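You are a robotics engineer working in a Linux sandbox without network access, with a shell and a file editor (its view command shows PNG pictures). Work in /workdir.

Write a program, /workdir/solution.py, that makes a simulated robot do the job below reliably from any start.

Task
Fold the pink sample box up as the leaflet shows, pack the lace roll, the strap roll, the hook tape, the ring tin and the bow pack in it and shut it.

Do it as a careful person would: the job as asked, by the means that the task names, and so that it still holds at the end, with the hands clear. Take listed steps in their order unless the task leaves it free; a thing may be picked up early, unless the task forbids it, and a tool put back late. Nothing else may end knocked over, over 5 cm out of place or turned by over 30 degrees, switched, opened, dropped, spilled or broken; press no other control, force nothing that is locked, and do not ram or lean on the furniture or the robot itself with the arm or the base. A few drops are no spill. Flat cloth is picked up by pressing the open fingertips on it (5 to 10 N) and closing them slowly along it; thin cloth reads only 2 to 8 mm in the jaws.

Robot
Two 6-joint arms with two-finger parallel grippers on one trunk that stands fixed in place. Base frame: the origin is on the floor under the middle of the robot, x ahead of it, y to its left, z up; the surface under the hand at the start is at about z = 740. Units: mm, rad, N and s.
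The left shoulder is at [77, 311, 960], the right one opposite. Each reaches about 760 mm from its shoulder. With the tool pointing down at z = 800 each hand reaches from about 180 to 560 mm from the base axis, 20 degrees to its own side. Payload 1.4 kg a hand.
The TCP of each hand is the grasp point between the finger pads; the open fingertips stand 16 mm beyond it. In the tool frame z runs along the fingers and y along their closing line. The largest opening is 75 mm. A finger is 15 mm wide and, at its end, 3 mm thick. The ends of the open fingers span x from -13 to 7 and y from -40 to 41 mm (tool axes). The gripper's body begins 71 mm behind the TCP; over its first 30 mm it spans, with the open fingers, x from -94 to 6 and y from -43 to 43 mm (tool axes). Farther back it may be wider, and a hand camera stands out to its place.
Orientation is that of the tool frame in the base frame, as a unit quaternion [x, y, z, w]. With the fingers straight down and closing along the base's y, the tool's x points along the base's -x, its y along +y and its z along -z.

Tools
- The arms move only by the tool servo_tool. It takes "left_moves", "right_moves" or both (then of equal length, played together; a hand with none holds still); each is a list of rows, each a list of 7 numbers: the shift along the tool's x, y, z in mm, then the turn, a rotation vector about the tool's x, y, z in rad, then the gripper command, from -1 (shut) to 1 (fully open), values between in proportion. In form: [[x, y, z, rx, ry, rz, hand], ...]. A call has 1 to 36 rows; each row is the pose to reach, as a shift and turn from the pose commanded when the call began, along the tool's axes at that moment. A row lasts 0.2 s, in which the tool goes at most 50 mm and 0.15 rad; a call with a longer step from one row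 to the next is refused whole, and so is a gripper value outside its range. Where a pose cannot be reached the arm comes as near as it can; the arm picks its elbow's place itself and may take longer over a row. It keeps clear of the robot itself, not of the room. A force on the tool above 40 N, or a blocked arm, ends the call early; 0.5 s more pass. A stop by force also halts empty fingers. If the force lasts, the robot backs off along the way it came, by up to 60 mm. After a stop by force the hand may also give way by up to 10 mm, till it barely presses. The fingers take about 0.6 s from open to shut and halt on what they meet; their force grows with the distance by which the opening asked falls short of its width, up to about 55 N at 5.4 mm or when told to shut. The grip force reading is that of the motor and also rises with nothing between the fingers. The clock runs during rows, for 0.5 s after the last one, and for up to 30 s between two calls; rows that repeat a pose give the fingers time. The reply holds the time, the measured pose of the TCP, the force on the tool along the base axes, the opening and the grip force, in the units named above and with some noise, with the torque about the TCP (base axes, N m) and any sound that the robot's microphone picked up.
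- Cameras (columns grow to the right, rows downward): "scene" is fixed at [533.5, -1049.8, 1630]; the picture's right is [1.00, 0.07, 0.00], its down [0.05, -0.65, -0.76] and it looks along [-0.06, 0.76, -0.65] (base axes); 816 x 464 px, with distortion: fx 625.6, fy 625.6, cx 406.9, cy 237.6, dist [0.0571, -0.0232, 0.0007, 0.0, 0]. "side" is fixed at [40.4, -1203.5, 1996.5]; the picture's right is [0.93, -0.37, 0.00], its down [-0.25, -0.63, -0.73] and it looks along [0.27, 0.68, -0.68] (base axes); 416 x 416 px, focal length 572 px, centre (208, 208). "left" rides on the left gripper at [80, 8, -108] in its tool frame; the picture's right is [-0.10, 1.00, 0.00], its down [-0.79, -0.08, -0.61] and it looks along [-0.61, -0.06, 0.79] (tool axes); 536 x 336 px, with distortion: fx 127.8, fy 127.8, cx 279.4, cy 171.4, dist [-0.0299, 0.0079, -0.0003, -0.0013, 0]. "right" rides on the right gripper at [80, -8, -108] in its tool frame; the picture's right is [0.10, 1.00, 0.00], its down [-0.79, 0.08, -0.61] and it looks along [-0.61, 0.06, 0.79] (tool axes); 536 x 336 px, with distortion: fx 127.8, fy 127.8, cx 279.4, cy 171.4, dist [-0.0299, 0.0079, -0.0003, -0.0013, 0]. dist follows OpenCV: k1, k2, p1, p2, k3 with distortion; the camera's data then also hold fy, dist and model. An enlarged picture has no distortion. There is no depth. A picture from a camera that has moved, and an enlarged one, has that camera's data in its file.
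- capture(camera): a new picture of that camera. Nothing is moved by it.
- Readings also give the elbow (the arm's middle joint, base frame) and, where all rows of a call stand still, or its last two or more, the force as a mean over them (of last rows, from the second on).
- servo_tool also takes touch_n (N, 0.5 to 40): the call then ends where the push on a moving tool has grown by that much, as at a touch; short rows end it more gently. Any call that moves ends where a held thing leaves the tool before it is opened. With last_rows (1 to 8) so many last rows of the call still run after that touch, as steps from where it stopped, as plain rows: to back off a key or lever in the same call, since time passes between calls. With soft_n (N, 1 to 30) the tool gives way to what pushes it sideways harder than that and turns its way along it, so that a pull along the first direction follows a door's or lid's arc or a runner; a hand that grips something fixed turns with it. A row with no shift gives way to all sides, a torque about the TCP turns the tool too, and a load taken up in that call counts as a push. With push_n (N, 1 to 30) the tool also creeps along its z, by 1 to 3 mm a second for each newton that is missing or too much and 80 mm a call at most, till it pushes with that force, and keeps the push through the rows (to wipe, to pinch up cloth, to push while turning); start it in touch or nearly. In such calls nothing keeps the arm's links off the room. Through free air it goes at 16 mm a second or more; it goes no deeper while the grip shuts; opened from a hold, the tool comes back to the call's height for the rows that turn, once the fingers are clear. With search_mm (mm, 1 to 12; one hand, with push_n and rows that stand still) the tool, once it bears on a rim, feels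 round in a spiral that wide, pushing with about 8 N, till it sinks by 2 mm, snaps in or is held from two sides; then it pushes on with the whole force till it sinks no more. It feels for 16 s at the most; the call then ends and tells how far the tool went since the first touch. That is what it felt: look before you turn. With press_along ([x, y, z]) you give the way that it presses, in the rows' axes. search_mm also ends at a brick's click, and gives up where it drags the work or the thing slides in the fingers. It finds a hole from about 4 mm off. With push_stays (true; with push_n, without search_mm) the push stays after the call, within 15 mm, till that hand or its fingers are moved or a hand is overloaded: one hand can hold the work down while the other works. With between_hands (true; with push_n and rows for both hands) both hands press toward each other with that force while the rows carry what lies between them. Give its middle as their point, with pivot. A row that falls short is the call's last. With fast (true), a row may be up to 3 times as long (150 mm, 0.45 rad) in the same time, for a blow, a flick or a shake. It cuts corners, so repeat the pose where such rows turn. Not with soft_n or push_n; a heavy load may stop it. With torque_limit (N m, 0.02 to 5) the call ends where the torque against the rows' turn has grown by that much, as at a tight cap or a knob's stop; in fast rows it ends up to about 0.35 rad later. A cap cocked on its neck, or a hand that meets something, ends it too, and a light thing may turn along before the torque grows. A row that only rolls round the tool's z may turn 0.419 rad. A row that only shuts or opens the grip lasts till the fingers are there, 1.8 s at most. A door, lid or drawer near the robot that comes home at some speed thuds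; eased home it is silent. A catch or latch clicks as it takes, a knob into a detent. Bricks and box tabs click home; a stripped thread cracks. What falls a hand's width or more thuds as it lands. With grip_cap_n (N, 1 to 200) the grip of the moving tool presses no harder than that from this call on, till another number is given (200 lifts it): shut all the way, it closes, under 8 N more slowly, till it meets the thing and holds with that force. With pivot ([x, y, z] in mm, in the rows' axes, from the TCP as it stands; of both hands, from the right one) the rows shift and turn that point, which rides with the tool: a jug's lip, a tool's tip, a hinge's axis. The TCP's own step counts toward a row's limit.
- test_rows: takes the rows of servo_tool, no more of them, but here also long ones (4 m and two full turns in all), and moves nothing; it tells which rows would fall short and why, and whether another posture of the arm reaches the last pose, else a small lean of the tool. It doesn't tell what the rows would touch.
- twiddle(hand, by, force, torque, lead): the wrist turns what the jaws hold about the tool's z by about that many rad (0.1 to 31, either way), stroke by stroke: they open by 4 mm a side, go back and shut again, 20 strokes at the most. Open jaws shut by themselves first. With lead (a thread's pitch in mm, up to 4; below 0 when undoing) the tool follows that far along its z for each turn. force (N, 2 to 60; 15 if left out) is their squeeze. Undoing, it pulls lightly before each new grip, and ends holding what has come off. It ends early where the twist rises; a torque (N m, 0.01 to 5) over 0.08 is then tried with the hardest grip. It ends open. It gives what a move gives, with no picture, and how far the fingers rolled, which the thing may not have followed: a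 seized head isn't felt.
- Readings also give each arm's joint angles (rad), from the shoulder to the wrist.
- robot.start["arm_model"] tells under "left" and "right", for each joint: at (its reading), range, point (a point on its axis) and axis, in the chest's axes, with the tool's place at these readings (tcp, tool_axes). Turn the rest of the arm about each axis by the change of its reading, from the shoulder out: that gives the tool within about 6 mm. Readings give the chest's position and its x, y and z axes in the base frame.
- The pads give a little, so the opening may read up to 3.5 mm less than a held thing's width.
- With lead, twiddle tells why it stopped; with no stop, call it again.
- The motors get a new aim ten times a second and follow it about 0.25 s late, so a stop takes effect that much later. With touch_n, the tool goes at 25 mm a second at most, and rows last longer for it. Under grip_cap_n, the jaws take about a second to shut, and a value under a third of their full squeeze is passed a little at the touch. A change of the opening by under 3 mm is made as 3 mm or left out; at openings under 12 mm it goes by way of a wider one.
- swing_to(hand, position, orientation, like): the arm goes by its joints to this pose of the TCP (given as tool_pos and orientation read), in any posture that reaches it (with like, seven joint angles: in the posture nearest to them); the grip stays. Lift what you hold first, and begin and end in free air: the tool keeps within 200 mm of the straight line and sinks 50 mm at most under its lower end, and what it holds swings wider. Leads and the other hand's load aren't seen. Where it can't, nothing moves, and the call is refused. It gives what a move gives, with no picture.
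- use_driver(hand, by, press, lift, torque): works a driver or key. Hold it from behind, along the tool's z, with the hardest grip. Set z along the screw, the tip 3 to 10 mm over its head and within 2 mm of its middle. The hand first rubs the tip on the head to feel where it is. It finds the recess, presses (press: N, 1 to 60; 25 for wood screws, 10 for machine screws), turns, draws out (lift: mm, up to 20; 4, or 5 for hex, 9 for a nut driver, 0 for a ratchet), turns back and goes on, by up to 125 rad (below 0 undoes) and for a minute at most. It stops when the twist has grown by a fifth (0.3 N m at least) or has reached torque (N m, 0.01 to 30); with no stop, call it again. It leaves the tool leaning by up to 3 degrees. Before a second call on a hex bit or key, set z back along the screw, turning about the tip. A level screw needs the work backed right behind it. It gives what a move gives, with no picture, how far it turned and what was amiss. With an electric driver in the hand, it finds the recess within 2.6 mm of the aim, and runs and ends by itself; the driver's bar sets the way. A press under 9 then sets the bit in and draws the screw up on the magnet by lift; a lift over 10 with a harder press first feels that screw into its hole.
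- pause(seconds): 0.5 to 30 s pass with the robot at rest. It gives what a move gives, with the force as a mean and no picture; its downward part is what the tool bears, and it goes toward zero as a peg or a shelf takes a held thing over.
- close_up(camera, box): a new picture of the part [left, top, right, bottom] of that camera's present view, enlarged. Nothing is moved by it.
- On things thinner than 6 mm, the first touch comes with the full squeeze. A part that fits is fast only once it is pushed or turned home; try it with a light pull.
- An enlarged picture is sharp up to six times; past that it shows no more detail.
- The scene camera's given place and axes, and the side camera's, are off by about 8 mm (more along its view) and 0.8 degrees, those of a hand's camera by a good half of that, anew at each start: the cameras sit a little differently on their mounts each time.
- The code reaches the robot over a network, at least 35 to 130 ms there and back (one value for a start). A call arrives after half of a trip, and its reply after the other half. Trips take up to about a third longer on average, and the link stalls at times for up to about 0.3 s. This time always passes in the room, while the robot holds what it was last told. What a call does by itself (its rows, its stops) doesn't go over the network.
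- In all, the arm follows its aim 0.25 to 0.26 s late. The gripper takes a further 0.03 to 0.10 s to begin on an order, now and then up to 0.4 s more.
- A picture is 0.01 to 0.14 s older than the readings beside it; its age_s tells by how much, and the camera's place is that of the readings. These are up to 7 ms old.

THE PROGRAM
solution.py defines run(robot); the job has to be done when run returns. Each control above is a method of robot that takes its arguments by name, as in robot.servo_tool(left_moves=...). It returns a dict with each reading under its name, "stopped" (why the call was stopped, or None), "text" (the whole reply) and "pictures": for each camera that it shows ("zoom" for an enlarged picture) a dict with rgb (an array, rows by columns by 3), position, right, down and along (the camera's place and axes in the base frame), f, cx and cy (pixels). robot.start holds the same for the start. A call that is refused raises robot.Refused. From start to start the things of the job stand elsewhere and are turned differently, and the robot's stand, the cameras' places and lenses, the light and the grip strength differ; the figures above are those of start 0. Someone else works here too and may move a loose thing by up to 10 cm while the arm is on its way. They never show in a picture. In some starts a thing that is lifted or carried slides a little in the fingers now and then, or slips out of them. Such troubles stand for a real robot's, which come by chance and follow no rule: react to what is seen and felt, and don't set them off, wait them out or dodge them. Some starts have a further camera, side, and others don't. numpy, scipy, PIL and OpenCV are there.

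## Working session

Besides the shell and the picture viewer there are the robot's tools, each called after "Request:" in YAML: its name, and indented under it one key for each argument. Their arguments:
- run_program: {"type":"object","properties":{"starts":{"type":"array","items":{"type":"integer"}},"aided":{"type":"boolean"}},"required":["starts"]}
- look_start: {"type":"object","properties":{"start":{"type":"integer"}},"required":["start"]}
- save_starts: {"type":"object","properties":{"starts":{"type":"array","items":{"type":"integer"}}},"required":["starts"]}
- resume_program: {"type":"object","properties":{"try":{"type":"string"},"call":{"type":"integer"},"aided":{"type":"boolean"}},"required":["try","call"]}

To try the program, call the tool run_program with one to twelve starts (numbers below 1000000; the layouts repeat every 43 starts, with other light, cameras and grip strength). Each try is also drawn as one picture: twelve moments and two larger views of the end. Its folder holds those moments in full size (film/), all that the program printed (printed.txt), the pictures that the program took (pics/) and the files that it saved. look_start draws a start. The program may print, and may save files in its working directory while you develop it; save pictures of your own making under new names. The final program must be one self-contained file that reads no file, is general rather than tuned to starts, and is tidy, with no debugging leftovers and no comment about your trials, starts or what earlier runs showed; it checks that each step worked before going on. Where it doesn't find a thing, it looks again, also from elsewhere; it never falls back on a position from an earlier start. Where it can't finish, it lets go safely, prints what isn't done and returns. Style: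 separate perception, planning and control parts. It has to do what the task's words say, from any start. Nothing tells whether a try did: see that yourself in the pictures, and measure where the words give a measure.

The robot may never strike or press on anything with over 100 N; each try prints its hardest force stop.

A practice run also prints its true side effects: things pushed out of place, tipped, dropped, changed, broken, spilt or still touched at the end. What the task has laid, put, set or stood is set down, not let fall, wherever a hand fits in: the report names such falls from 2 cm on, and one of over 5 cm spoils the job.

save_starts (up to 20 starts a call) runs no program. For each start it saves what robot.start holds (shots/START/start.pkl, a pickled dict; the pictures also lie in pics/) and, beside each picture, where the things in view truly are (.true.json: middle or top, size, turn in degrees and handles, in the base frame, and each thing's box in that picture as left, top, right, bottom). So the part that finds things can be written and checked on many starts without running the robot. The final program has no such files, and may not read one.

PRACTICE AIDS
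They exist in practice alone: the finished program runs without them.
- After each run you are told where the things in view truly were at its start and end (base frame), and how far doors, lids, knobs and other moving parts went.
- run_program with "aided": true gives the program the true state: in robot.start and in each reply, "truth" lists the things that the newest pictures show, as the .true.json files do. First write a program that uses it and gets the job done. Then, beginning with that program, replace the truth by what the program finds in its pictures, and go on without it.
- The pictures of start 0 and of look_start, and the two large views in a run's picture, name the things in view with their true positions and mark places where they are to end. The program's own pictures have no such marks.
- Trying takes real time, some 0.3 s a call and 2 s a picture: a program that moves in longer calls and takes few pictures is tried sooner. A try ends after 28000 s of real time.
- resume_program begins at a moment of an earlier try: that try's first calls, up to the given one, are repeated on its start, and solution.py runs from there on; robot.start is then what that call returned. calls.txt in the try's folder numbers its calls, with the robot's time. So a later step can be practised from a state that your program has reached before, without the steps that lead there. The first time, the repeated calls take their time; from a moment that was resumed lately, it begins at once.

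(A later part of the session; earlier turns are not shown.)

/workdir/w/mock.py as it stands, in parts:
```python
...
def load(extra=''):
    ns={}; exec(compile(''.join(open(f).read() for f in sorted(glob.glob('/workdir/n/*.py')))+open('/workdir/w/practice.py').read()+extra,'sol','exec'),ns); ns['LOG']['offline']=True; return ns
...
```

```bash
cd /workdir; cat n/e_moves.py | head -220; python3 w/q8.py 2>&1 | tail -70
```

```text
# ---------------------------------------------------------------------------
# Planning: the moves, each in many variants. A move has an arm, a dislike,
# and stages by which it is judged.
# ---------------------------------------------------------------------------

def crease_of(carton, name, along=0.0):
    """A point of a panel's crease, and the way out from it while the panel lies flat."""
    panel = PANELS[name]
    T = carton.frame(panel.parent)
    return apply(T, panel.crease + panel.axis * (panel.edge @ panel.axis + along)), T[:3, :3] @ panel.out


def peak_for(rest):
    """How far a crease has to be bent so that it springs back to this angle."""
    return rest / 0.66 + 14


class Straddle:
    """One hand across a crease: one finger stands on the parent panel, the other lifts the edge."""

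    TILT = 32
    LEANS = -12, -6, 0, 6, 12

    def __init__(self, arm, name, side, lean, along, press=22):
        self.arm, self.name, self.side, self.lean, self.along = arm, name, side, lean, along
        self.effort = 1.3 if name == "lid flap" else 1.08 if "wing" in name else 1      # short, wide panels are stiffer
        self.press = press * self.effort
        self.panels = (name, "inner wall") if name == "wall top" else (name,)
        self.depth = sum(PANELS[panel].depth for panel in self.panels)
        self.dislike = abs(lean) / 60 + (lean / 24) ** 2 + abs(along) / 300 + (22 - press) / 8

    def strain(self):
        """Press and squeeze harder from now on."""
        gain = min(1.12, 1.3 / self.effort)
        self.effort, self.press = gain * self.effort, gain * self.press

    def rest(self, carton):
        return sum(carton.folds[panel] for panel in self.panels)

    def axes(self, out, tilt):
        return frame(out * sind(tilt) - Z * cosd(tilt), y=(out * cosd(tilt) + Z * sind(tilt)) * self.side) \
            @ rot(self.lean * DEG * Y)

    def stand(self, carton, tilt, inset, height, width, press=0, ask=None):
        """The inner fingertip `inset` inside the crease and `height` over the card."""
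        crease, out = crease_of(carton, self.name, self.along)
        axes = self.axes(out, tilt)
        tip = np.array([5 * np.clip(-10 * axes[2, 0], -1, 1), -self.side * width / 2, 16])
        return aim_tip(axes, crease - out * inset + Z * (CARD / 2 + height), ask, -Z * press, tip)

    def clasp(self, carton, angle, radius, ask=None):
        """The fingers flat on both faces of the panel, their tips `radius` from the crease."""
        crease, out = crease_of(carton, self.name, self.along)
        return aim_tip(self.axes(out, angle - 90), crease + radius * (out * cosd(angle) + Z * sind(angle)), ask)

    def inset(self, rest):
        return min(68 - self.depth * cosd(rest), 0.7 * self.depth)

    def span(self, rest, tilt):
        """The opening at which the edge stays where it met the outer finger."""
        inset = self.inset(rest)
        rise = min(0.85, (max(0, self.depth * sind(rest) - 2) + inset * sind(tilt)) / self.depth)
        return self.depth * np.sqrt(1 - rise ** 2) + inset * cosd(tilt)

    def opening(self, inset, angle):
        """The opening at which the fully tilted hand has the panel at this angle."""
        beyond = (angle - 90 - self.TILT) * DEG
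        if beyond < 0:
            return inset * cosd(self.TILT) - self.depth * np.sin(beyond) + CARD / 2
        return inset * (cosd(self.TILT) - sind(self.TILT) * np.tan(beyond)) + CARD / 2 / np.cos(beyond)

    def limits(self, rest, peak, squeeze):
        """The least opening and the force of a stroke. At the wall top, the standing finger must not be drawn over the crease."""
        least = self.opening(self.inset(rest), peak)
        if self.name == "wall top":
            return max(least, np.interp(rest, (11, 17), (51, 43))), min(squeeze, 16)
        return least, squeeze * self.effort

    def stances(self, carton, steps, lifting=False):
        inset, touch = self.inset(self.rest(carton)), self.panels + (PANELS[self.name].parent,)
        edge = crease_of(carton, self.name)[1] * lifting
        return [Stage(self.stand(carton, tilt, inset, 0, width, self.press), carton, touch, width, edge=edge) for tilt, width in steps]

    def stages(self, carton):
        return self.stances(carton, ((-5, 75), (self.TILT, 45), (self.TILT, 25)), self.rest(carton) < 15)

    @classmethod
    def need(cls, arms, carton, name):
        """At the wall top, the broad back of the standing finger has to pass between the ears."""
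        middle, reach = (-20, 6) if name == "wall top" else (0, 25 if "wing" in name else 56)
        return Need(carton, [cls(arm, name, side, lean, side * middle + along * reach, press) for arm in arms for side in (1, -1)
                             for lean in cls.LEANS for along in (-1, -0.5, 0, 0.5, 1) for press in (22, 19.5)])


class Overfold(Straddle):
    """The same grip from farther inside: the outer fingertip passes over the crease and presses the panel down."""

    LEANS = -24, -16, -8, 0, 8, 16, 24

    @property
    def lag(self):
        """By how many degrees the panel stays behind the jaws, because the arm gives way."""
        return 12 if "wing" in self.name else 20

    @property
    def utmost(self):
        """Beyond this the fingertip slips past the panel's edge."""
        return 171 if "wing" in self.name else 172

    def inset(self, rest):
        return min(69 - self.depth * cosd(rest), 44 if "wing" in self.name else 52)

    def stages(self, carton):
        return self.stances(carton, ((10, 75), (self.TILT, 28)))


class Clasp:
    """A standing panel between the fingers: to draw the box to a place by it, or to bend it back."""

    def __init__(self, grip, ends):
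        self.arm, self.grip, self.ends = grip.arm, grip, ends
        self.dislike = abs(grip.lean) / 60 + abs(grip.along) / 150

    def aim(self, carton, height=0, ask=None):
        return shifted_aim(self.grip.clasp(carton, carton.folds[self.grip.name], 17, ask), Z * height)

    def stages(self, carton):
        return [Stage(self.aim(state), state, (self.grip.name,), 30) for state in self.ends]

    @classmethod
    def need(cls, arms, names, states):
        return Need(states[0], [cls(Straddle(arm, name, side, lean, along), states) for arm in arms for name in names
                                for side in (1, -1) for lean in range(-30, 31, 10) for along in (-30, 0, 30)])


class Hold:
    """Fingertips pressed on a panel that lies on the table: both if the hand stands level, else shut."""

    def __init__(self, arm, spot, turn, lean, press, tilt=0, places=()):
        self.arm, self.spot, self.turn, self.lean, self.tilt, self.press = arm, spot, turn, lean, tilt, press
        self.width, self.places = 0 if tilt else 60, places
        self.dislike = np.hypot(lean, tilt) / 60 + bool(tilt) * (0.2 if press < 20 else 1.1)       # one point holds less well than two

    def aim(self, carton, height=0, pressing=False):
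        axes = carton.place[:3, :3] @ frame(-Z, x=heading(self.turn * DEG)) @ rot([self.tilt * DEG, self.lean * DEG, 0])
        tip = np.array([5 * np.clip(-10 * axes[2, 0], -1, 1), -3 * np.sign(axes[2, 1]) * bool(self.tilt), 16])
        return aim_tip(axes, apply(carton.place, [*self.spot, CARD + height]), self.width, -Z * self.press * pressing, tip)

    def stages(self, carton):
        flat = [name for name in ("base", "front wall", "wall top", "inner wall", "back wall", "lid") if abs(carton.folds[name]) < 10]
        return [Stage(self.aim(state, 0, True), state, flat, margin=self.press / 2)
                for state in [carton] + [carton.placed(place) for place in self.places]]

    @classmethod
    def options(cls, arms, spots, press, tilts=(0,), places=()):
        return [cls(arm, spot, turn, lean, press, tilt, places) for arm in arms for spot in spots for turn in range(0, 360, 30)
                for lean in (-24, -12, 0, 12, 24) for tilt in tilts]


def roles(arms, carton, direction):
    """The arm on the side to which this direction of the box points, and the other one."""
    return arms[::-1] if (carton.place[:3, :3] @ direction)[1] < 0 else arms


class Roll:
    """An ear taken from above between the fingers and turned about its crease."""

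    def __init__(self, arm, name, side, lean, first):
        self.arm, self.name, self.side, self.lean, self.first = arm, name, side, lean, first
        self.last = 154 if "back" in name else 143
        self.dislike = abs(lean) / 50 + (first / 40 if first < 30 else 0)

    def aim(self, carton, angle):
        return self.around(carton.folded({self.name: angle, PANELS[self.name].parent: 88 if angle > 30 else 94}))

    def around(self, carton):
        panel, T = PANELS[self.name], carton.frame(self.name)
        up = X * np.sign(panel.edge[0])
        axes = frame(-up, x=panel.out * self.side) @ rot(self.lean * DEG * Y)
        return aim_tip(T[:3, :3] @ axes, apply(T, panel.crease + up * 125 + panel.out * (34 + 6 * self.side)))

    def entry(self, carton, height=0):
        """The hand turned as for the first angle, but with its open jaws round the ear as that stands."""
        return aim_tip(self.aim(carton, self.first).tool[:3, :3], apply(self.around(carton).tool, TIP) + Z * height, 44)

    def stages(self, carton):
        touch = (self.name, PANELS[self.name].parent)
        return [Stage(self.entry(carton), carton, touch)] + \
            [Stage(self.aim(carton, a), carton.folded({self.name: a}), touch, 20) for a in (self.first, self.last, 70)]

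    @classmethod
    def need(cls, arms, carton, name):
        rest = carton.folds[name]
        rolls = [cls(arm, name, side, lean, first) for arm in arms for side in (1, -1) for lean in range(-24, 25, 8)
                 for first in ((0, 10, 20) if rest < 15 else (rest,))]
        spots = [(x, y) for x in (-40, 40) for y in (-150, -110, -40, 40, 160, 240)]
        return Need(carton, rolls, Hold.options(arms, spots, 12))


class RollOver:
    """The leading fingertip lifts the front strip by its edge, stands the wall up and rolls the rest in."""

    # inset from the crease, height, tilt, opening, push inward, push down; the wall's fold and the strip's
    LIFT = [(-88, 4, -25, 0, 4, 0, 0, 27), (-81, 17, -25, 0, 4.6, 0, 0, 42), (-72, 30, -25, 0, 4.3, -0.5, 6, 53),
            (-60, 43, -25, 0, 4, -1, 14, 59), (-46, 53, -25, 0, 4, -1, 26, 61), (-31, 61, -25, 0, 4, 0, 37, 63),
            (-14, 66, -25, 0, 3.8, 1.3, 50, 65), (6, 67, -18, 0, 3.2, 2.6, 66, 66), (28, 63, -6, 0, 1.8, 4.2, 87, 68)]
    # A curled strip stays between the open jaws while the outer finger lifts the wall.
    CARRY = [(inset, height, -25, 75, 5.5 * sind(wall), -5.5 * cosd(wall), wall, 100)
             for inset, height, wall in ((27, 35, 14), (32, 46, 30), (42, 59, 50), (54, 66, 70), (65, 68, 88))]
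    # The jaws open over the strip, and the outer finger comes down behind the wall.
    CATCH = [(31, 62, -6, 50, 1.2, 4.2, 88, 70), (33, 55, -25, 50, 0.8, 5.5, 86, 80), (34, 52, -24, 44, 0.6, 6, 86, 84)]
    # After a carry the jaws narrow instead, and the inner finger comes down on the strip.
    NARROW = [(37, 61, -25, 44, 5.5, 0, 88, 100), (35, 52, -24, 44, 5, 6, 88, 100), (34, 52, -24, 44, 2.5, 7, 88, 100)]
    ROLL = [(36, 44, -18, 42, 0.5, 8), (34, 33, -10, 39, 0.5, 10), (29, 23, -3, 34, 0, 10), (23, 14, 0, 27, 0, 7), (20, 9, 0, 23, 0, 3)]
    PANELS = "front wall", "wall top", "inner wall", "left front ear", "right front ear"
    FALLEN = [(0, 40, 0), (14, 58, 0), (32, 58, 0), (50, 58, 0), (13, 55, 58), (52, 55, 60), (14, 108, 9)]       # how they may spring back

    def __init__(self, arm, side, lean, along):
w
rlw r-1 L12 d245 a-178 c1.1 --- | rlw r-1 L0 d291 a-174 c0.5 --+ | rlw r-1 L6 d289 a-172 c1.2 -+ | rlw r-1 L12 d249 a-171 c1.2 + | rlw r-1 L12 d271 a-168 c0.8 + | llw l1 L12 d246 a-168 c1.4 + | rlw r-1 L12 d283 a-158 c1.5 + | rlw r-1 L0 d348 a-154 c1.4 --+ | rlw r1 L0 d306 a-152 c0.5 + | rlw r1 L-6 d337 a-148 c1.2 + | llw l-1 L0 d296 a-129 c0.1 + | rlw r1 L0 d296 a-128 c0.1 + | rlw r1 L0 d290 a-110 c0.1 --+ | rlw r1 L0 d334 a-106 c0.1 + | rlw r1 L12 d283 a-104 c1.5 -+ | rlw r1 L0 d354 a-100 c0.2 + | rlw r1 L0 d351 a-100 c0.1 + | rlw r1 L0 d349 a-100 c0.2 + | rlw r1 L12 d251 a-99 c1.6 -+ | rlw r1 L12 d270 a-98 c1.2 -+ | rlw r1 L0 d390 a-96 c0.1 + | rlw r1 L12 d316 a-90 c1.6 ---+ | rlw r1 L0 d368 a-84 c0.1 + | rlw r1 L12 d317 a-83 c1.2 -+ | llw l-1 L0 d385 a-82 c0.2 + | rlw r1 L12 d312 a-81 c0.9 + | rlw r1 L12 d321 a-77 c1.3 + | rlw r1 L12 d379 a-68 c1.6 + | llw r-1 L12 d422 a12 c1.9 -B | llw r-1 L6 d439 a14 c1.5 --B | llw r-1 L6 d409 a16 c1.3 -B | llw r-1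 L6 d429 a17 c1.1 --- | llw r-1 L6 d404 a17 c0.9 -B | llw r-1 L6 d430 a18 c1.0 --B | llw r-1 L0 d431 a19 c0.8 -B | rlw l1 L6 d378 a21 c1.0 -+ | llw r-1 L6 d392 a24 c0.9 --- | llw r-1 L6 d403 a25 c1.0 --- | llw r-1 L6 d409 a25 c0.9 --- | llw r-1 L6 d387 a32 c0.6 + | llw r-1 L6 d362 a33 c0.3 + | llw r-1 L6 d418 a35 c0.7 -+ | llw r-1 L0 d378 a35 c0.3 + | llw r-1 L6 d415 a35 c0.8 --- | llw r-1 L6 d419 a36 c0.6 -+ | llw r-1 L6 d405 a37 c0.4 --+ | llw r-1 L6 d400 a38 c0.3 --- | llw r-1 L0 d348 a44 c-0.1 + | llw r-1 L0 d377 a45 c0.2 -+ | llw r-1 L0 d364 a49 c0.2 + | llw r-1 L0 d425 a53 c0.8 + | llw r-1 L0 d430 a53 c0.4 -+ | llw r-1 L0 d465 a56 c0.7 -+ | llw r-1 L0 d307 a56 c0.0 + | llw r-1 L0 d360 a57 c0.4 + | llw r-1 L0 d376 a57 c0.3 + | llw r-1 L0 d348 a62 c0.0 + | llw r-1 L0 d346 a62 c0.0 + | rlw l1 L0 d332 a62 c0.0 + | rlw l1 L0 d417 a62 c0.3 + | llw r-1 L0 d324 a63 c0.0 + | llw r-1 L0 d329 a63 c0.0 + | llw r-1 L0 d326 a63 c0.0 + | llw r-1 L0 d386 a63 c0.1 + | llw r-1 L0 d404 a65 c0.1 + | llw r-1 L0 d379 a66 c0.1 + | rlw r-1 L12 d303 a175 c1.4 --- | rlw r-1 L0 d297 a175 c1.2 --- | rlw r-1 L12 d266 a178 c0.9 --- | rlw r-1 L6 d267 a178 c1.0 --- | rlw r-1 L0 d279 a179 c0.3 --+ | rlw r-1 L0 d263 a179 c0.4 + | rlw r-1 L6 d262 a179 c0.5 -+ | 
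s
rs l1 L6 d256 a-179 c0.5 + | rs l1 L6 d251 a-177 c0.5 --B | rs l1 L12 d228 a-175 c1.0 + | rs l1 L12 d224 a-174 c1.1 + | rs l1 L0 d321 a-156 c0.7 -+ | rs r1 L0 d430 a-79 c0.2 + | ls l1 L0 d463 a29 c1.4 -B | rs l1 L0 d471 a29 c1.7 -B | ls l1 L6 d467 a34 c5.0 --- | ls r-1 L6 d484 a42 c5.8 B | ls r-1 L-6 d498 a47 c1.3 -+ | ls l1 L0 d385 a50 c0.2 + | ls l1 L0 d380 a50 c0.1 -+ | ls r-1 L0 d481 a59 c0.7 + | ls r-1 L0 d476 a60 c0.5 + | ls r-1 L-6 d503 a62 c0.9 + | ls l1 L0 d422 a63 c0.4 -+ | ls l1 L0 d389 a65 c0.1 + | ls l1 L0 d449 a65 c-0.0 + | ls l1 L0 d445 a65 c0.2 + | ls l1 L0 d446 a66 c0.2 --- | rs l1 L0 d463 a71 c0.4 -+ | rs l1 L0 d461 a72 c0.3 + | rs l1 L0 d456 a74 c0.3 + | ls r-1 L0 d441 a74 c0.2 + | ls r-1 L0 d430 a74 c0.2 + | ls r-1 L0 d429 a75 c0.1 + | ls r-1 L0 d429 a75 c0.2 -+ | ls r-1 L0 d454 a79 c0.2 + | ls r-1 L0 d509 a80 c0.5 + | ls r-1 L0 d451 a80 c0.3 + | ls r-1 L0 d480 a82 c0.3 + | ls r-1 L0 d478 a83 c0.4 + | ls r-1 L0 d481 a83 c0.4 + | rs l1 L0 d267 a166 c0.1 + | rs l1 L0 d258 a166 c0.2 + | rs l1 L0 d270 a176 c0.2 + | 
f
lf r-1 L0 d400 a75 c0.3 -+ | lf r-1 L0 d348 a83 c0.2 + | lf l1 L0 d341 a84 c0.2 + | lf r-1 L0 d365 a85 c0.2 + | lf r-1 L0 d363 a90 c0.2 -+ | lf r-1 L0 d347 a91 c0.1 + | lf r-1 L0 d317 a91 c0.1 + | lf r-1 L0 d328 a92 c0.2 + | lf r-1 L0 d334 a92 c0.2 --+ | lf l1 L0 d308 a94 c0.1 + | lf r-1 L0 d295 a95 c0.1 + | lf r-1 L0 d260 a95 c0.1 + | lf r-1 L0 d418 a99 c0.5 B | lf r-1 L0 d323 a99 c0.1 + | lf r-1 L0 d305 a100 c0.2 + | lf r-1 L0 d356 a100 c0.3 + | lf r-1 L0 d313 a102 c0.2 + | lf r-1 L0 d297 a103 c0.2 + | lf r-1 L0 d387 a104 c0.4 + | lf r-1 L0 d269 a107 c0.1 + | lf r-1 L0 d354 a107 c0.3 -B | lf r-1 L0 d353 a113 c0.2 -+ | lf r-1 L0 d342 a115 c0.3 + | lf l1 L0 d341 a115 c0.3 + | lf r-1 L0 d283 a122 c0.3 -+ | lf r-1 L0 d282 a123 c0.1 + | lf r-1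 L-6 d308 a127 c0.5 + | lf r-1 L0 d239 a153 c1.4 + | lf r-1 L-6 d342 a154 c1.6 + | lf r-1 L6 d234 a156 c1.0 + | 
```

```bash
cd /workdir; grep -n "== state\|trying again\|raise_panel\|stroke" runs/099_start64/log.txt | tail -60 | cut -c1-220; grep -l FAIL w/mocks/1??.txt; cat w/stress.sh; cat w/q8.py
```

```text
178:708/1342s == state: folding in the left back ear
192:761/1451s == state: folding in the right back ear
197:787/1510s == state: bending up the wall top
198:787/1510s >> raise_panel Straddle(l name=wall top side=1 lean=0 along=-14) 20 100 cost 0.0
201:801/1540s   stroke dip 3 sq 18 peak 100 reached 65.7/15 50.8/0 
203:809/1555s   stroke dip 3 sq 19 peak 100 reached 65.0/14 52.5/4 
205:817/1571s   stroke dip 2 sq 19 peak 100 None 65.0/15 51.5/5 
207:829/1593s   stroke dip 2 sq 19 peak 100 reached 64.0/14 51.2/6 43.2/13 
209:835/1601s == state: locking the front wall
219:884/1720s == state: bending up the lid flap
220:884/1720s >> raise_panel Straddle(r name=lid flap side=-1 lean=0 along=28.0) 56 101.87878787878788 cost 0.2
223:900/1756s   stroke dip 3 sq 19 peak 102 reached 50.8/15 33.0/0 
225:909/1774s   stroke dip 3 sq 19 peak 102 reached 52.8/14 32.3/0 
227:918/1792s   stroke dip 3 sq 19 peak 102 reached 52.1/12 35.3/4 
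229:928/1811s   stroke dip 2 sq 19 peak 102 skidded 46.2/10 
231:933/1819s == state: bending up the lid flap
232:933/1819s >> raise_panel Straddle(r name=lid flap side=-1 lean=0 along=28.0) 56 101.87878787878788 cost -0.0
235:949/1851s   stroke dip 2 sq 18 peak 102 reached 55.1/11 33.7/0 33.7/0 
237:958/1873s   stroke dip 2 sq 18 peak 102 reached 47.9/7 33.0/0 33.0/0 
239:970/1897s   stroke dip 2 sq 18 peak 113 reached 47.9/2 26.4/0 26.1/0 
241:975/1904s == state: bending up the right lid wing
246:989/1937s >> raise_panel Straddle(r name=right lid wing side=-1 lean=6 along=-12.5) 55 128 cost 1.0
249:1005/1972s   stroke dip 3 sq 18 peak 128 reached 56.4/7 19.8/0 
251:1012/1985s   stroke dip 3 sq 19 peak 128 skidded 49.2/4 
253:1020/2000s   stroke dip 4 sq 18 peak 128 skidded 45.5/8 
255:1025/2008s == state: bending up the right lid wing
256:1025/2008s >> raise_panel Straddle(r name=right lid wing side=-1 lean=12 along=-12.5) 55 128 cost 1.1
259:1040/2038s   stroke dip 3 sq 16 peak 128 reached 55.4/7 19.5/0 
261:1048/2053s   stroke dip 3 sq 18 peak 128 skidded 31.7/2 
263:1058/2071s   stroke dip 4 sq 16 peak 128 skidded 46.2/9 
267:1071/2103s == state: bending up the lid flap
272:1085/2135s >> raise_panel Straddle(r name=lid flap side=-1 lean=0 along=56) 56 101.87878787878788 cost 0.1
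275:1102/2168s   stroke dip 2 sq 14 peak 102 reached 51.2/0 33.3/0 33.0/0 
277:1107/2175s == state: bending up the right lid wing
282:1122/2205s >> raise_panel Straddle(r name=right lid wing side=-1 lean=12 along=0) 55 128 cost 1.4
285:1138/2239s   stroke dip 3 sq 14 peak 128 reached 58.4/7 21.1/0 
287:1146/2257s   stroke dip 3 sq 16 peak 128 reached 51.8/9 20.1/0 
289:1156/2276s   stroke dip 3 sq 18 peak 128 skidded 35.0/19 
293:1169/2306s == state: bending up the lid flap
294:1169/2306s >> raise_panel Straddle(r name=lid flap side=-1 lean=6 along=56) 56 101.87878787878788 cost 0.7
297:1184/2336s   stroke dip 2 sq 16 peak 102 reached 36.0/1 34.6/0 34.6/0 
299:1189/2344s == state: bending up the right lid wing
300:1189/2344s >> raise_panel Straddle(r name=right lid wing side=-1 lean=0 along=12.5) 55 128 cost 1.2
303:1204/2375s   stroke dip 3 sq 16 peak 128 reached 57.8/10 21.1/0 
305:1213/2395s   stroke dip 3 sq 18 peak 128 reached 55.1/10 20.5/0 
307:1221/2410s   stroke dip 3 sq 19 peak 128 skidded 33.7/8 
309:1226/2418s == state: bending up the right lid wing
314:1242/2452s >> raise_panel Straddle(r name=right lid wing side=-1 lean=6 along=-12.5) 55 128 cost 1.2
317:1258/2487s   stroke dip 3 sq 18 peak 128 reached 57.4/8 19.8/0 
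319:1268/2508s   stroke dip 3 sq 19 peak 128 reached 54.5/3 20.8/0 
321:1278/2531s   stroke dip 2 sq 19 peak 128 reached 54.5/3 21.1/0 20.8/0 
323:1283/2538s == state: bending up the right lid wing
328:1296/2567s >> raise_panel Straddle(r name=right lid wing side=-1 lean=12 along=-12.5) 55 128 cost 0.9
331:1312/2601s   stroke dip 3 sq 19 peak 128 reached 54.1/7 20.8/0 
333:1323/2622s   stroke dip 3 sq 19 peak 128 reached 53.8/8 19.5/0 
335:1332/2638s   stroke dip 3 sq 19 peak 128 skidded 40.6/2 
339:1345/2668s == state: bending up the lid flap
344:1360/2703s >> raise_panel Straddle(r name=lid flap side=-1 lean=0 along=56) 56 101.87878787878788 cost 0.0
347:1375/2734s   stroke dip 2 sq 18 peak 102 reached 46.9/1 34.3/0 34.3/0 
350:1380/2741s == state: bending up the right lid wing
w/mocks/106.txt
w/mocks/120.txt
w/mocks/130.txt
w/mocks/136.txt
w/mocks/156.txt
#!/bin/bash
cd /workdir; export OMP_NUM_THREADS=1
echo "$@" | tr ' ' '\n' | xargs -P 2 -I{} sh -c 'nice -n 19 timeout 3000 python3 w/stress.py {} > w/mocks/{}.txt 2>&1'
import glob,re,numpy as np,pickle
rows=[]
for d in sorted(glob.glob('/workdir/runs/09[3-9]_start*')+glob.glob('/workdir/runs/1*_start*')):
    try: L=open(d+'/log.txt').read().split('\n')
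    except Exception: continue
    place=None; folds={}; cur=None
    for l in L:
        m=re.search(r'see . +[\d./]+ \((-?\d+) (-?\d+) (-?\d+)\) (.*?)\|',l)
        if m:
            place=list(map(float,m.groups()[:3])); folds.update({k:float(v) for k,v in re.findall(r'(\w+)=(-?\d+)',m.group(4))})
        m=re.search(r'>> raise_panel Straddle\((.) name=(.*) side=(-?\d) lean=(-?\d+) along=(\S+)\).* cost (\S+)',l)
        if m:
            arm,name,side,lean,along,cost=m.groups(); key=''.join(w[0] for w in name.split()); cur=None
            if place and folds.get(key,0)<9 and name!='wall top':
                yaw=np.radians(place[2]); ex=np.array([np.cos(yaw),np.sin(yaw)]); ey=np.array([-ex[1],ex[0]])
                s=-1 if 'left' in name else 1
                out,pt=(ey,ey*280) if 'flap' in name else (s*ex,s*ex*100+(ey*205 if 'wing' in name else 0))
                p=np.array(place[:2])+pt-[77,311 if arm=='l' else -311]; rad=p/np.linalg.norm(p)
                ang=np.degrees(np.arctan2(rad[0]*out[1]-rad[1]*out[0],rad@out))*(1 if arm=='l' else -1)
                cur=dict(run=d.split('/')[-1],key=key,arm=arm,side=side,lean=lean,dist=np.linalg.norm(p),ang=ang,cost=cost,seq='',done=False); rows.append(cur)
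        elif '>>' in l: cur=None
        if cur and not cur['done']:
            if 'stroke dip' in l:
                cur['done']=folds.get(cur['key'],0)>=9; cur['seq']+='+' if cur['done'] else '-'
            if 'TROUBLE' in l: cur['seq']+='B'
for kind in ('w','s','f'):
    print(kind)
    for r in sorted([r for r in rows if r['key'][-1]==kind],key=lambda r:r['ang']): print('%s %s%s L%s d%d a%d c%s %s |'%(r['key'],r['arm'],r['side'],r['lean'],r['dist'],r['ang'],r['cost'],r['seq']),end=' ')
    print()
```

```bash
cd /workdir; for f in $(grep -l FAIL w/mocks/1??.txt); do echo "== $f"; head -c 1500 $f | cut -c1-250; echo; tail -5 $f | cut -c1-250; done
```

```text
== w/mocks/106.txt
edge 180 foot 528 [-48. 372.] box [325. 114.] 149 [220. 560.] [405. 555.] [ 368. -266.] [ 549. -107.] [ 460. -108.]
0/0s == state: bending up the left side
0/0s >> raise_panel Straddle(r name=left side side=-1 lean=0 along=56) 55 128 cost 0.4
14/23s   stroke dip 3 sq 15 peak 128 skidded 18.1/0 
22/37s   stroke dip 2 sq 14 peak 128 skidded 20.7/0 
30/54s   stroke dip 2 sq 12 peak 128 reached 24.9/0 24.9/0 24.9/0 
33/60s == state: creasing the left side
33/60s >> crease Overfold(r name=left side side=-1 lean=0 along=56) 88 cost 0.4
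51/99s == state: bending up the right side
51/99s best_place from cost 16.4: None [] 1s
bending up the right side: the hands cannot get at it; trying again
63/120s == state: bending up the right side
63/120s best_place from cost 16.4: None [] 1s
bending up the right side: the hands cannot get at it; trying again
75/142s == state: bending up the right side
75/142s best_place from cost 16.5: None [] 1s
bending up the right side: the hands cannot get at it; trying again
87/164s == state: bending up the right side
87/164s best_place from cost 16.5: None [] 1s
bending up the right side: the hands cannot get at it; trying again
99/185s == state: bending up the right side
99/185s best_place from cost 16.4: None [] 1s
bending up the right side: the hands cannot get at it; trying again
111/207s == state: bending up the right side
111/207s best_place from cost 16.6: None [] 1s
bending up the right side: the hands cannot get at it; trying again
FAIL bending up 

bending up the right side: the hands cannot get at it; trying again
111/207s == state: bending up the right side
111/207s best_place from cost 16.6: None [] 1s
bending up the right side: the hands cannot get at it; trying again
FAIL bending up the right side it does not stay as it should cpu 10 calls 123
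== w/mocks/120.txt
edge 180 foot 536 [-63. 357.] box [357. 137.] 167 [587. 488.] [386. 410.] [ 286. -323.] [ 447. -199.] [ 515. -323.]
0/0s == state: bending up the left side
0/0s best_place from cost 5.5: (array([350.,  80.]), 167) ['ring tin'] 0s
0/0s >> transfer Grasp(r lean=0 turn=0) Grasp(r lean=0 turn=60) cost 0.5 [ 447. -199.] -> [ 450. -392.] [-213.  493.]
19/29s >> drag Hold(l lean=0 spot=(0, 0) turn=0 tilt=0) cost 0.0
31/53s >> raise_panel Straddle(r name=left side side=-1 lean=-6 along=56) 55 128 cost 1.4
45/81s   stroke dip 3 sq 15 peak 128 skidded 18.1/0 
53/94s   stroke dip 2 sq 14 peak 128 skidded 20.7/0 
63/113s   stroke dip 2 sq 12 peak 128 reached 24.9/0 24.9/0 24.9/0 
66/118s == state: creasing the left side
66/118s >> crease Overfold(r name=left side side=-1 lean=0 along=56) 88 cost 0.7
84/154s == state: bending up the right side
84/154s best_place from cost 13.4: (array([410.,  40.]), 180) ['hook tape', 'bow pack'] 1s
84/154s >> transfer Grasp(r lean=0 turn=0) Grasp(r lean=0 turn=80) cost 0.2 [ 286. -323.] -> [ 300. -422.] [-79. 493.]
102/182s >> transfer Grasp(r lean=0 turn=0) Grasp(r lean=0 turn=180) cost 0.9 [ 515. -323.] -> [ 540. -422.] [-313.  438.]
121/213s >> draw Clasp(l name=left side side=1 lean=-10 along=0) cost 0.0
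134/237s >> draw Clasp(r name=left side side=-1 lean=-30 along=30) cost 1.7
bending up the right side: the box cannot be moved; trying again
160/286s == state: bending up the right side
160/286s best_place from cost 14.3: (array([410.,  40.]), 180) [

bending up the right side: the box cannot be moved; trying again
208/371s == state: bending up the right side
208/371s best_place from cost 13.9: (array([410.,  40.]), 180) [] 1s
bending up the right side: the box cannot be moved; trying again
FAIL bending up the right side it does not stay as it should cpu 18 calls 220
== w/mocks/130.txt
edge 180 foot 540 [-165.  255.] box [379.  71.] 174 [500. 452.] [578. 395.] [ 335. -346.] [ 217. -259.] [ 530. -245.]
0/0s == state: bending up the right side
0/0s best_place from cost 14.0: None [] 0s
bending up the right side: the hands cannot get at it; trying again
12/19s == state: bending up the right side
12/19s best_place from cost 13.8: None [] 0s
bending up the right side: the hands cannot get at it; trying again
24/39s == state: bending up the right side
24/39s best_place from cost 14.2: None [] 0s
bending up the right side: the hands cannot get at it; trying again
36/58s == state: bending up the right side
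36/58s best_place from cost 13.9: None [] 0s
bending up the right side: the hands cannot get at it; trying again
48/77s == state: bending up the right side
48/77s best_place from cost 14.1: None [] 0s
bending up the right side: the hands cannot get at it; trying again
60/96s == state: bending up the right side
60/96s best_place from cost 14.0: None [] 0s
bending up the right side: the hands cannot get at it; trying again
FAIL bending up the right side it does not stay as it should cpu 4 calls 72

bending up the right side: the hands cannot get at it; trying again
60/96s == state: bending up the right side
60/96s best_place from cost 14.0: None [] 0s
bending up the right side: the hands cannot get at it; trying again
FAIL bending up the right side it does not stay as it should cpu 4 calls 72
== w/mocks/136.txt
edge 180 foot 527 [-277.  143.] box [307.  20.] 154 [253. 295.] [447. 351.] [ 458. -299.] [ 313. -381.] [ 457. -392.]
0/0s == state: bending up the left side
0/0s >> raise_panel Straddle(r name=left side side=-1 lean=0 along=28.0) 55 128 cost 0.2
0/0s route left cost 3.3
14/23s   stroke dip 3 sq 15 peak 128 skidded 18.1/0 
22/36s   stroke dip 2 sq 14 peak 128 skidded 20.7/0 
30/52s   stroke dip 2 sq 12 peak 128 reached 24.9/0 24.9/0 24.9/0 
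33/57s == state: creasing the left side
33/57s >> crease Overfold(r name=left side side=-1 lean=0 along=0) 88 cost 0.2
51/92s == state: bending up the right side
51/92s best_place from cost 16.9: (array([370., 130.]), 150) ['lace roll', 'strap roll'] 1s
51/92s >> transfer Grasp(l lean=0 turn=20) Grasp(l lean=0 turn=140) cost 0.7 [253. 295.] -> [270. 443.] [ 219. -363.]
70/125s >> transfer Grasp(l lean=0 turn=40) Grasp(l lean=0 turn=100) cost 0.3 [447. 351.] -> [450. 443.] [  57. -442.]
89/152s >> draw Clasp(l name=left side side=1 lean=0 along=0) cost 0.0
101/173s >> raise_panel Straddle(l name=right side side=1 lean=12 along=56) 55 128 cost 0.8
111/194s   stroke dip 3 sq 12 peak 128 skidded 18.1/0 
117/204s   stroke dip 2 sq 11 peak 128 skidded 20.7/0 
124/219s   stroke dip 2 sq 11 peak 128 reached 24.9/0 24.9/0 24.9/0 
127/224s == state: creasing the right side
127/224s >> crease Overfold(l name=right side side=1 lean=0 along=0) 88 cost 0.0
142/259s == state: folding in the right front ear
142/259s >> fold_ear Roll(l name=right front ear

bending up the right lid wing: the hands cannot get at it; trying again
514/1004s == state: bending up the right lid wing
514/1004s best_place from cost 17.2: None [] 1s
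bending up the right lid wing: the hands cannot get at it; trying again
FAIL bending up the right lid wing it does not stay as it should cpu 52 calls 526
== w/mocks/156.txt
edge 180 foot 526 [-340.   80.] box [317.  12.] 27 [305. 372.] [464. 392.] [ 459. -423.] [ 471. -255.] [ 270. -364.]
0/0s == state: bending up the right side
0/0s >> raise_panel Straddle(l name=right side side=1 lean=0 along=0) 55 128 cost 0.2
1/2s route left cost 3.3
14/25s   stroke dip 3 sq 15 peak 128 skidded 18.1/0 
22/38s   stroke dip 2 sq 14 peak 128 skidded 20.7/0 
30/54s   stroke dip 2 sq 12 peak 128 reached 24.9/0 24.9/0 24.9/0 
33/60s == state: creasing the right side
33/60s >> crease Overfold(l name=right side side=1 lean=0 along=0) 88 cost 0.1
51/97s == state: bending up the left side
51/97s best_place from cost 16.7: None [] 1s
bending up the left side: the hands cannot get at it; trying again
62/115s == state: bending up the left side
62/115s best_place from cost 16.6: None [] 1s
bending up the left side: the hands cannot get at it; trying again
74/136s == state: bending up the left side
74/136s best_place from cost 16.6: None [] 1s
bending up the left side: the hands cannot get at it; trying again
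86/157s == state: bending up the left side
86/157s best_place from cost 16.8: None [] 1s
bending up the left side: the hands cannot get at it; trying again
98/178s == state: bending up the left side
98/178s best_place from cost 16.7: None [] 1s
bending up the left side: the hands cannot get at it; trying again
110/199s == state: bending up the left side
110/199s best_place from cost 16.9: None [] 1s
bending up the left side: the hands cannot get at it; trying again
FA

bending up the left side: the hands cannot get at it; trying again
110/199s == state: bending up the left side
110/199s best_place from cost 16.9: None [] 1s
bending up the left side: the hands cannot get at it; trying again
FAIL bending up the left side it does not stay as it should cpu 24 calls 122
```

```bash
cd /workdir; python3 -c "
import json
L=json.load(open('w/layouts.json'))
print(type(L))
it=L.items() if isinstance(L,dict) else enumerate(L)
for k,v in it: print(k,str(v)[:230])
" | cut -c1-200; sed -n 241,256p runs/099_start64/log.txt | cut -c1-260; cat w/stress.py | head -50
```

```text
<class 'dict'>
0 {'room': {'height': 740.2736737236979, 'near_edge': 314.1291064817326, 'ends': [-562.5, 630.0], 'leaflet_foot': 690.1291064817326, 'leaflet_span': [-108.0, 309.0]}, 'box': [465.12910648173255, 81.88
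1 {'room': {'height': 741.417185239373, 'near_edge': 221.07957023843107, 'ends': [-467.5, 725.0], 'leaflet_foot': 611.0795702384311, 'leaflet_span': [-117.0, 303.0]}, 'box': [428.0795702384311, 111.65
2 {'room': {'height': 740.005851377271, 'near_edge': 221.9819120373968, 'ends': [-570.0, 622.5], 'leaflet_foot': 621.9819120373968, 'leaflet_span': [-225.0, 186.0]}, 'box': [384.98191203739674, -3.747
3 {'room': {'height': 742.4175467203459, 'near_edge': 212.484981770314, 'ends': [-627.5, 565.0], 'leaflet_foot': 608.484981770314, 'leaflet_span': [-342.0, 75.0]}, 'box': [452.484981770314, 10.0417097
4 {'room': {'height': 740.6361089321762, 'near_edge': 264.5980525160295, 'ends': [-525.0, 667.5], 'leaflet_foot': 626.5980525160295, 'leaflet_span': [-135.0, 282.0]}, 'box': [443.5980525160295, 147.50
5 {'room': {'height': 739.985522761847, 'near_edge': 315.64936167449287, 'ends': [-570.0, 622.5], 'leaflet_foot': 727.6493616744929, 'leaflet_span': [-153.0, 261.0]}, 'box': [463.6493616744928, 101.26
6 {'room': {'height': 742.5158354843077, 'near_edge': 257.3525925939316, 'ends': [-630.0, 560.0], 'leaflet_foot': 631.3525925939316, 'leaflet_span': [-324.0, 93.0]}, 'box': [412.35259259393166, 66.853
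7 {'room': {'height': 739.8410305812198, 'near_edge': 219.77294939701528, 'ends': [-532.5, 660.0], 'leaflet_foot': 585.7729493970153, 'leaflet_span': [-204.0, 213.0]}, 'box': [429.7729493970152, 43.42
8 {'room': {'height': 740.5018181342396, 'near_edge': 265.4384622270022, 'ends': [-475.0, 715.0], 'leaflet_foot': 665.4384622270022, 'leaflet_span': [-90.0, 324.0]}, 'box': [428.4384622270022, 171.402
9 {'room': {'height': 741.6692038508547, 'near_edge': 219.6098979584017, 'ends': [-635.0, 557.5], 'leaflet_foot': 619.6098979584017, 'leaflet_span': [-228.0, 186.0]}, 'box': [403.60989795840175, -35.0
10 {'room': {'height': 741.6184208099347, 'near_edge': 223.35984693863213, 'ends': [-482.5, 712.5], 'leaflet_foot': 613.3598469386321, 'leaflet_span': [-165.0, 252.0]}, 'box': [400.35984693863213, 142
11 {'room': {'height': 742.4616851589727, 'near_edge': 180.0, 'ends': [-527.5, 665.0], 'leaflet_foot': 561.7700203943886, 'leaflet_span': [-171.0, 243.0]}, 'box': [324.77002039438855, 133.438132595858
12 {'room': {'height': 738.0768001705972, 'near_edge': 235.77502831271727, 'ends': [-532.5, 662.5], 'leaflet_foot': 625.7750283127173, 'leaflet_span': [-201.0, 216.0]}, 'box': [442.7750283127173, 120.
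13 {'room': {'height': 740.827694616972, 'near_edge': 266.9959386369028, 'ends': [-477.5, 715.0], 'leaflet_foot': 672.9959386369028, 'leaflet_span': [0.0, 435.0]}, 'box': [438.9959386369028, 66.797838
14 {'room': {'height': 741.4737980222709, 'near_edge': 305.6210939260195, 'ends': [-482.5, 712.5], 'leaflet_foot': 641.6210939260195, 'leaflet_span': [-30.0, 393.0]}, 'box': [479.62109392601946, 57.08
15 {'room': {'height': 738.6061250711211, 'near_edge': 223.0909432189486, 'ends': [-530.0, 665.0], 'leaflet_foot': 591.0909432189486, 'leaflet_span': [-84.0, 336.0]}, 'box': [423.0909432189486, 38.109
16 {'room': {'height': 742.854626397294, 'near_edge': 257.28459735138995, 'ends': [-522.5, 672.5], 'leaflet_foot': 623.28459735139, 'leaflet_span': [-183.0, 228.0]}, 'box': [428.28459735138995, 112.67
17 {'room': {'height': 742.9688981744454, 'near_edge': 261.9837756975778, 'ends': [-527.5, 665.0], 'leaflet_foot': 645.9837756975778, 'leaflet_span': [-126.0, 291.0]}, 'box': [396.98377569757787, 156.
18 {'room': {'height': 738.4451123954507, 'near_edge': 269.7566785377837, 'ends': [-575.0, 615.0], 'leaflet_foot': 643.7566785377837, 'leaflet_span': [-171.0, 246.0]}, 'box': [400.7566785377837, 9.293
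19 {'room': {'height': 740.5657754909677, 'near_edge': 306.8911707737079, 'ends': [-520.0, 672.5], 'leaflet_foot': 694.8911707737079, 'leaflet_span': [-93.0, 321.0]}, 'box': [499.8911707737079, 135.10
20 {'room': {'height': 739.6160939153641, 'near_edge': 217.54105068996205, 'ends': [-482.5, 710.0], 'leaflet_foot': 625.541050689962, 'leaflet_span': [-78.0, 339.0]}, 'box': [454.541050689962, 190.764
21 {'room': {'height': 744.0526737988006, 'near_edge': 180.0, 'ends': [-427.5, 760.0], 'leaflet_foot': 549.0538837230322, 'leaflet_span': [-66.0, 387.0]}, 'box': [279.0538837230322, 183.52123861412164
22 {'room': {'height': 741.1567444543591, 'near_edge': 308.16959987988866, 'ends': [-422.5, 772.5], 'leaflet_foot': 696.1695998798887, 'leaflet_span': [-3.0, 417.0]}, 'box': [471.16959987988866, 235.8
23 {'room': {'height': 739.7182338316958, 'near_edge': 271.0908936585155, 'ends': [-480.0, 715.0], 'leaflet_foot': 629.0908936585155, 'leaflet_span': [-192.0, 219.0]}, 'box': [458.0908936585155, 203.8
24 {'room': {'height': 739.5915464936566, 'near_edge': 219.03640524007392, 'ends': [-567.5, 622.5], 'leaflet_foot': 585.0364052400739, 'leaflet_span': [-180.0, 234.0]}, 'box': [384.0364052400739, -2.8
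25 {'room': {'height': 739.8160423064393, 'near_edge': 180.0, 'ends': [-570.0, 622.5], 'leaflet_foot': 576.4860549653315, 'leaflet_span': [-186.0, 231.0]}, 'box': [345.4860549653315, 57.83271281694473
26 {'room': {'height': 737.8712572581244, 'near_edge': 278.6850620958003, 'ends': [-632.5, 560.0], 'leaflet_foot': 640.6850620958003, 'leaflet_span': [-285.0, 135.0]}, 'box': [421.6850620958003, -50.8
27 {'room': {'height': 740.8390586538911, 'near_edge': 269.64737055668934, 'ends': [-517.5, 675.0], 'leaflet_foot': 667.6473705566893, 'leaflet_span': [-162.0, 255.0]}, 'box': [412.64737055668934, 133
28 {'room': {'height': 739.1093021995072, 'near_edge': 228.32211335744432, 'ends': [-520.0, 672.5], 'leaflet_foot': 604.3221133574443, 'leaflet_span': [-105.0, 312.0]}, 'box': [409.3221133574443, 136.
29 {'room': {'height': 741.7892200727044, 'near_edge': 302.17095740221316, 'ends': [-575.0, 620.0], 'leaflet_foot': 698.1709574022132, 'leaflet_span': [-186.0, 228.0]}, 'box': [497.17095740221316, 61.
30 {'room': {'height': 742.2504903041296, 'near_edge': 216.15888994619036, 'ends': [-420.0, 772.5], 'leaflet_foot': 606.1588899461904, 'leaflet_span': [-18.0, 447.0]}, 'box': [423.1588899461903, 209.9
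31 {'room': {'height': 738.9435667104389, 'near_edge': 273.66366087583697, 'ends': [-572.5, 620.0], 'leaflet_foot': 663.663660875837, 'leaflet_span': [-225.0, 192.0]}, 'box': [444.663660875837, 65.927
975/1904s == state: bending up the right lid wing
975/1904s best_place from cost 26.8: (array([350.,   0.]), -160) [] 3s
975/1904s >> draw Clasp(l name=front wall side=1 lean=0 along=0) cost 0.0
979/1920s  see l  0.98/222/0.00 (361 36 -173)  |  0.9s
989/1937s  see l  0.99/190/0.00 (349 5 -159) rbe=86 |  0.8s
989/1937s >> raise_panel Straddle(r name=right lid wing side=-1 lean=6 along=-12.5) 55 128 cost 1.0
993/1948s  see r  1.01/119/0.00 (348 7 -159)  |  0.0s
1005/1972s  see r  1.02/87/0.00 (346 2 -161)  |  0.2s
1005/1972s   stroke dip 3 sq 18 peak 128 reached 56.4/7 19.8/0 
1012/1985s  see r  1.02/85/0.00 (341 2 -161)  |  0.1s
1012/1985s   stroke dip 3 sq 19 peak 128 skidded 49.2/4 
1020/2000s  see r  1.02/89/0.00 (339 1 -161)  |  0.2s
1020/2000s   stroke dip 4 sq 18 peak 128 skidded 45.5/8 
1025/2008s  see r  1.01/235/0.00 (335 0 -161) lf=57 |  0.9s
1025/2008s == state: bending up the right lid wing
1025/2008s >> raise_panel Straddle(r name=right lid wing side=-1 lean=12 along=-12.5) 55 128 cost 1.1
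"""stress.py N : kinematic mock on a logged layout (N<43) or a random one (N>=100)"""
import sys,json,time,pickle,numpy as np
sys.path.insert(0,'/workdir/w'); import mock
n=int(sys.argv[1]); ns=mock.load(); m,job=mock.setup(0,ns); level,Carton,room=ns['level'],ns['Carton'],job.room
if n<100:
    L=json.load(open('/workdir/w/layouts.json'))[str(n)]; vars(room).update(L['room']); room.height=740.
    job.eyes.carton=Carton(level(*L['box'][:2],740,L['box'][2]))
    for t,p in zip(room.things,L['things']): t.place=level(*p[:2],740,p[2])
else:
    r=np.random.default_rng(n); yc=r.choice([-35,25,70,120,175],p=[.15,.2,.3,.25,.1]); edge=r.choice([175,220,265,310],p=[.12,.35,.33,.2])
    room.near_edge=max(180,edge); room.ends=(yc-597,yc+597); room.leaflet_foot=edge+r.uniform(345,412); lc=yc+r.uniform(-110,100); room.leaflet_span=(lc-210,lc+210)
    while True:
        c=Carton(level(edge+r.uniform(110,235),yc+r.uniform(-70,85),740,np.radians(r.uniform(145,203) if r.random()<.85 else r.uniform(-20,44))))
        pts=ns['edge_points'](c)
        if room.leaflet_gaps(np.pad(pts,((0,0),(0,1)))).min()>5: break
    job.eyes.carton=c
    for t in room.things: t.place=None
    for i,t in enumerate(room.things):
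        while True:
            p=level(edge+r.uniform(25,420),yc+(r.uniform(200,460) if i<2 else -r.uniform(220,470)),740,r.uniform(0,np.pi)); b=np.r_[p[:3,3],t.radius][None]
            if ns['card_gaps'](c.frames,b).min()>15 and room.leaflet_gaps(b).min()>15 and room.thing_gaps(b).min()>25 and p[0,3]<710: t.place=p; break
print('edge',room.near_edge,'foot %d'%room.leaflet_foot,np.round(room.leaflet_span),'box',job.carton.place[:2,3].round(),round(np.degrees(ns['yaw_of'](job.carton.place))),*[t.place[:2,3].round() for t in room.things])
t=time.time()
try: job.fold_and_pack(); print('OK',end=' ')
except ns['Trouble'] as e: print('FAIL',job.doing,e,end=' ')
finally: pickle.dump(ns['LOG']['states'],open('/workdir/w/mocks/%d.pkl'%n,'wb'))
print('cpu %d'%(time.time()-t),'calls',ns['LOG']['n'])
```

```bash
cd /workdir; python3 w/lg.py 099 64 1000 1021 2>&1 | cut -c1-250 | head -60; ls runs/099_start64/pics | sed -n 1,400p | awk 'NR%25==0' | head -30
```

```text
##### 099_start64
. d3s18p128 reached 56.4/7 19.8/0;. d3s19p128 skidded 49.2/4;. d4s18p128 skidded 45.5/8;
021_zoom.json
065_zoom.png
1037_zoom.json
1109_zoom.png
1181_zoom.json
1260_zoom.png
1356_zoom.json
1434_zoom.png
219_zoom.json
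278_zoom.png
373_zoom.json
447_zoom.png
536_zoom.json
626_zoom.png
729_zoom.json
821_zoom.png
```

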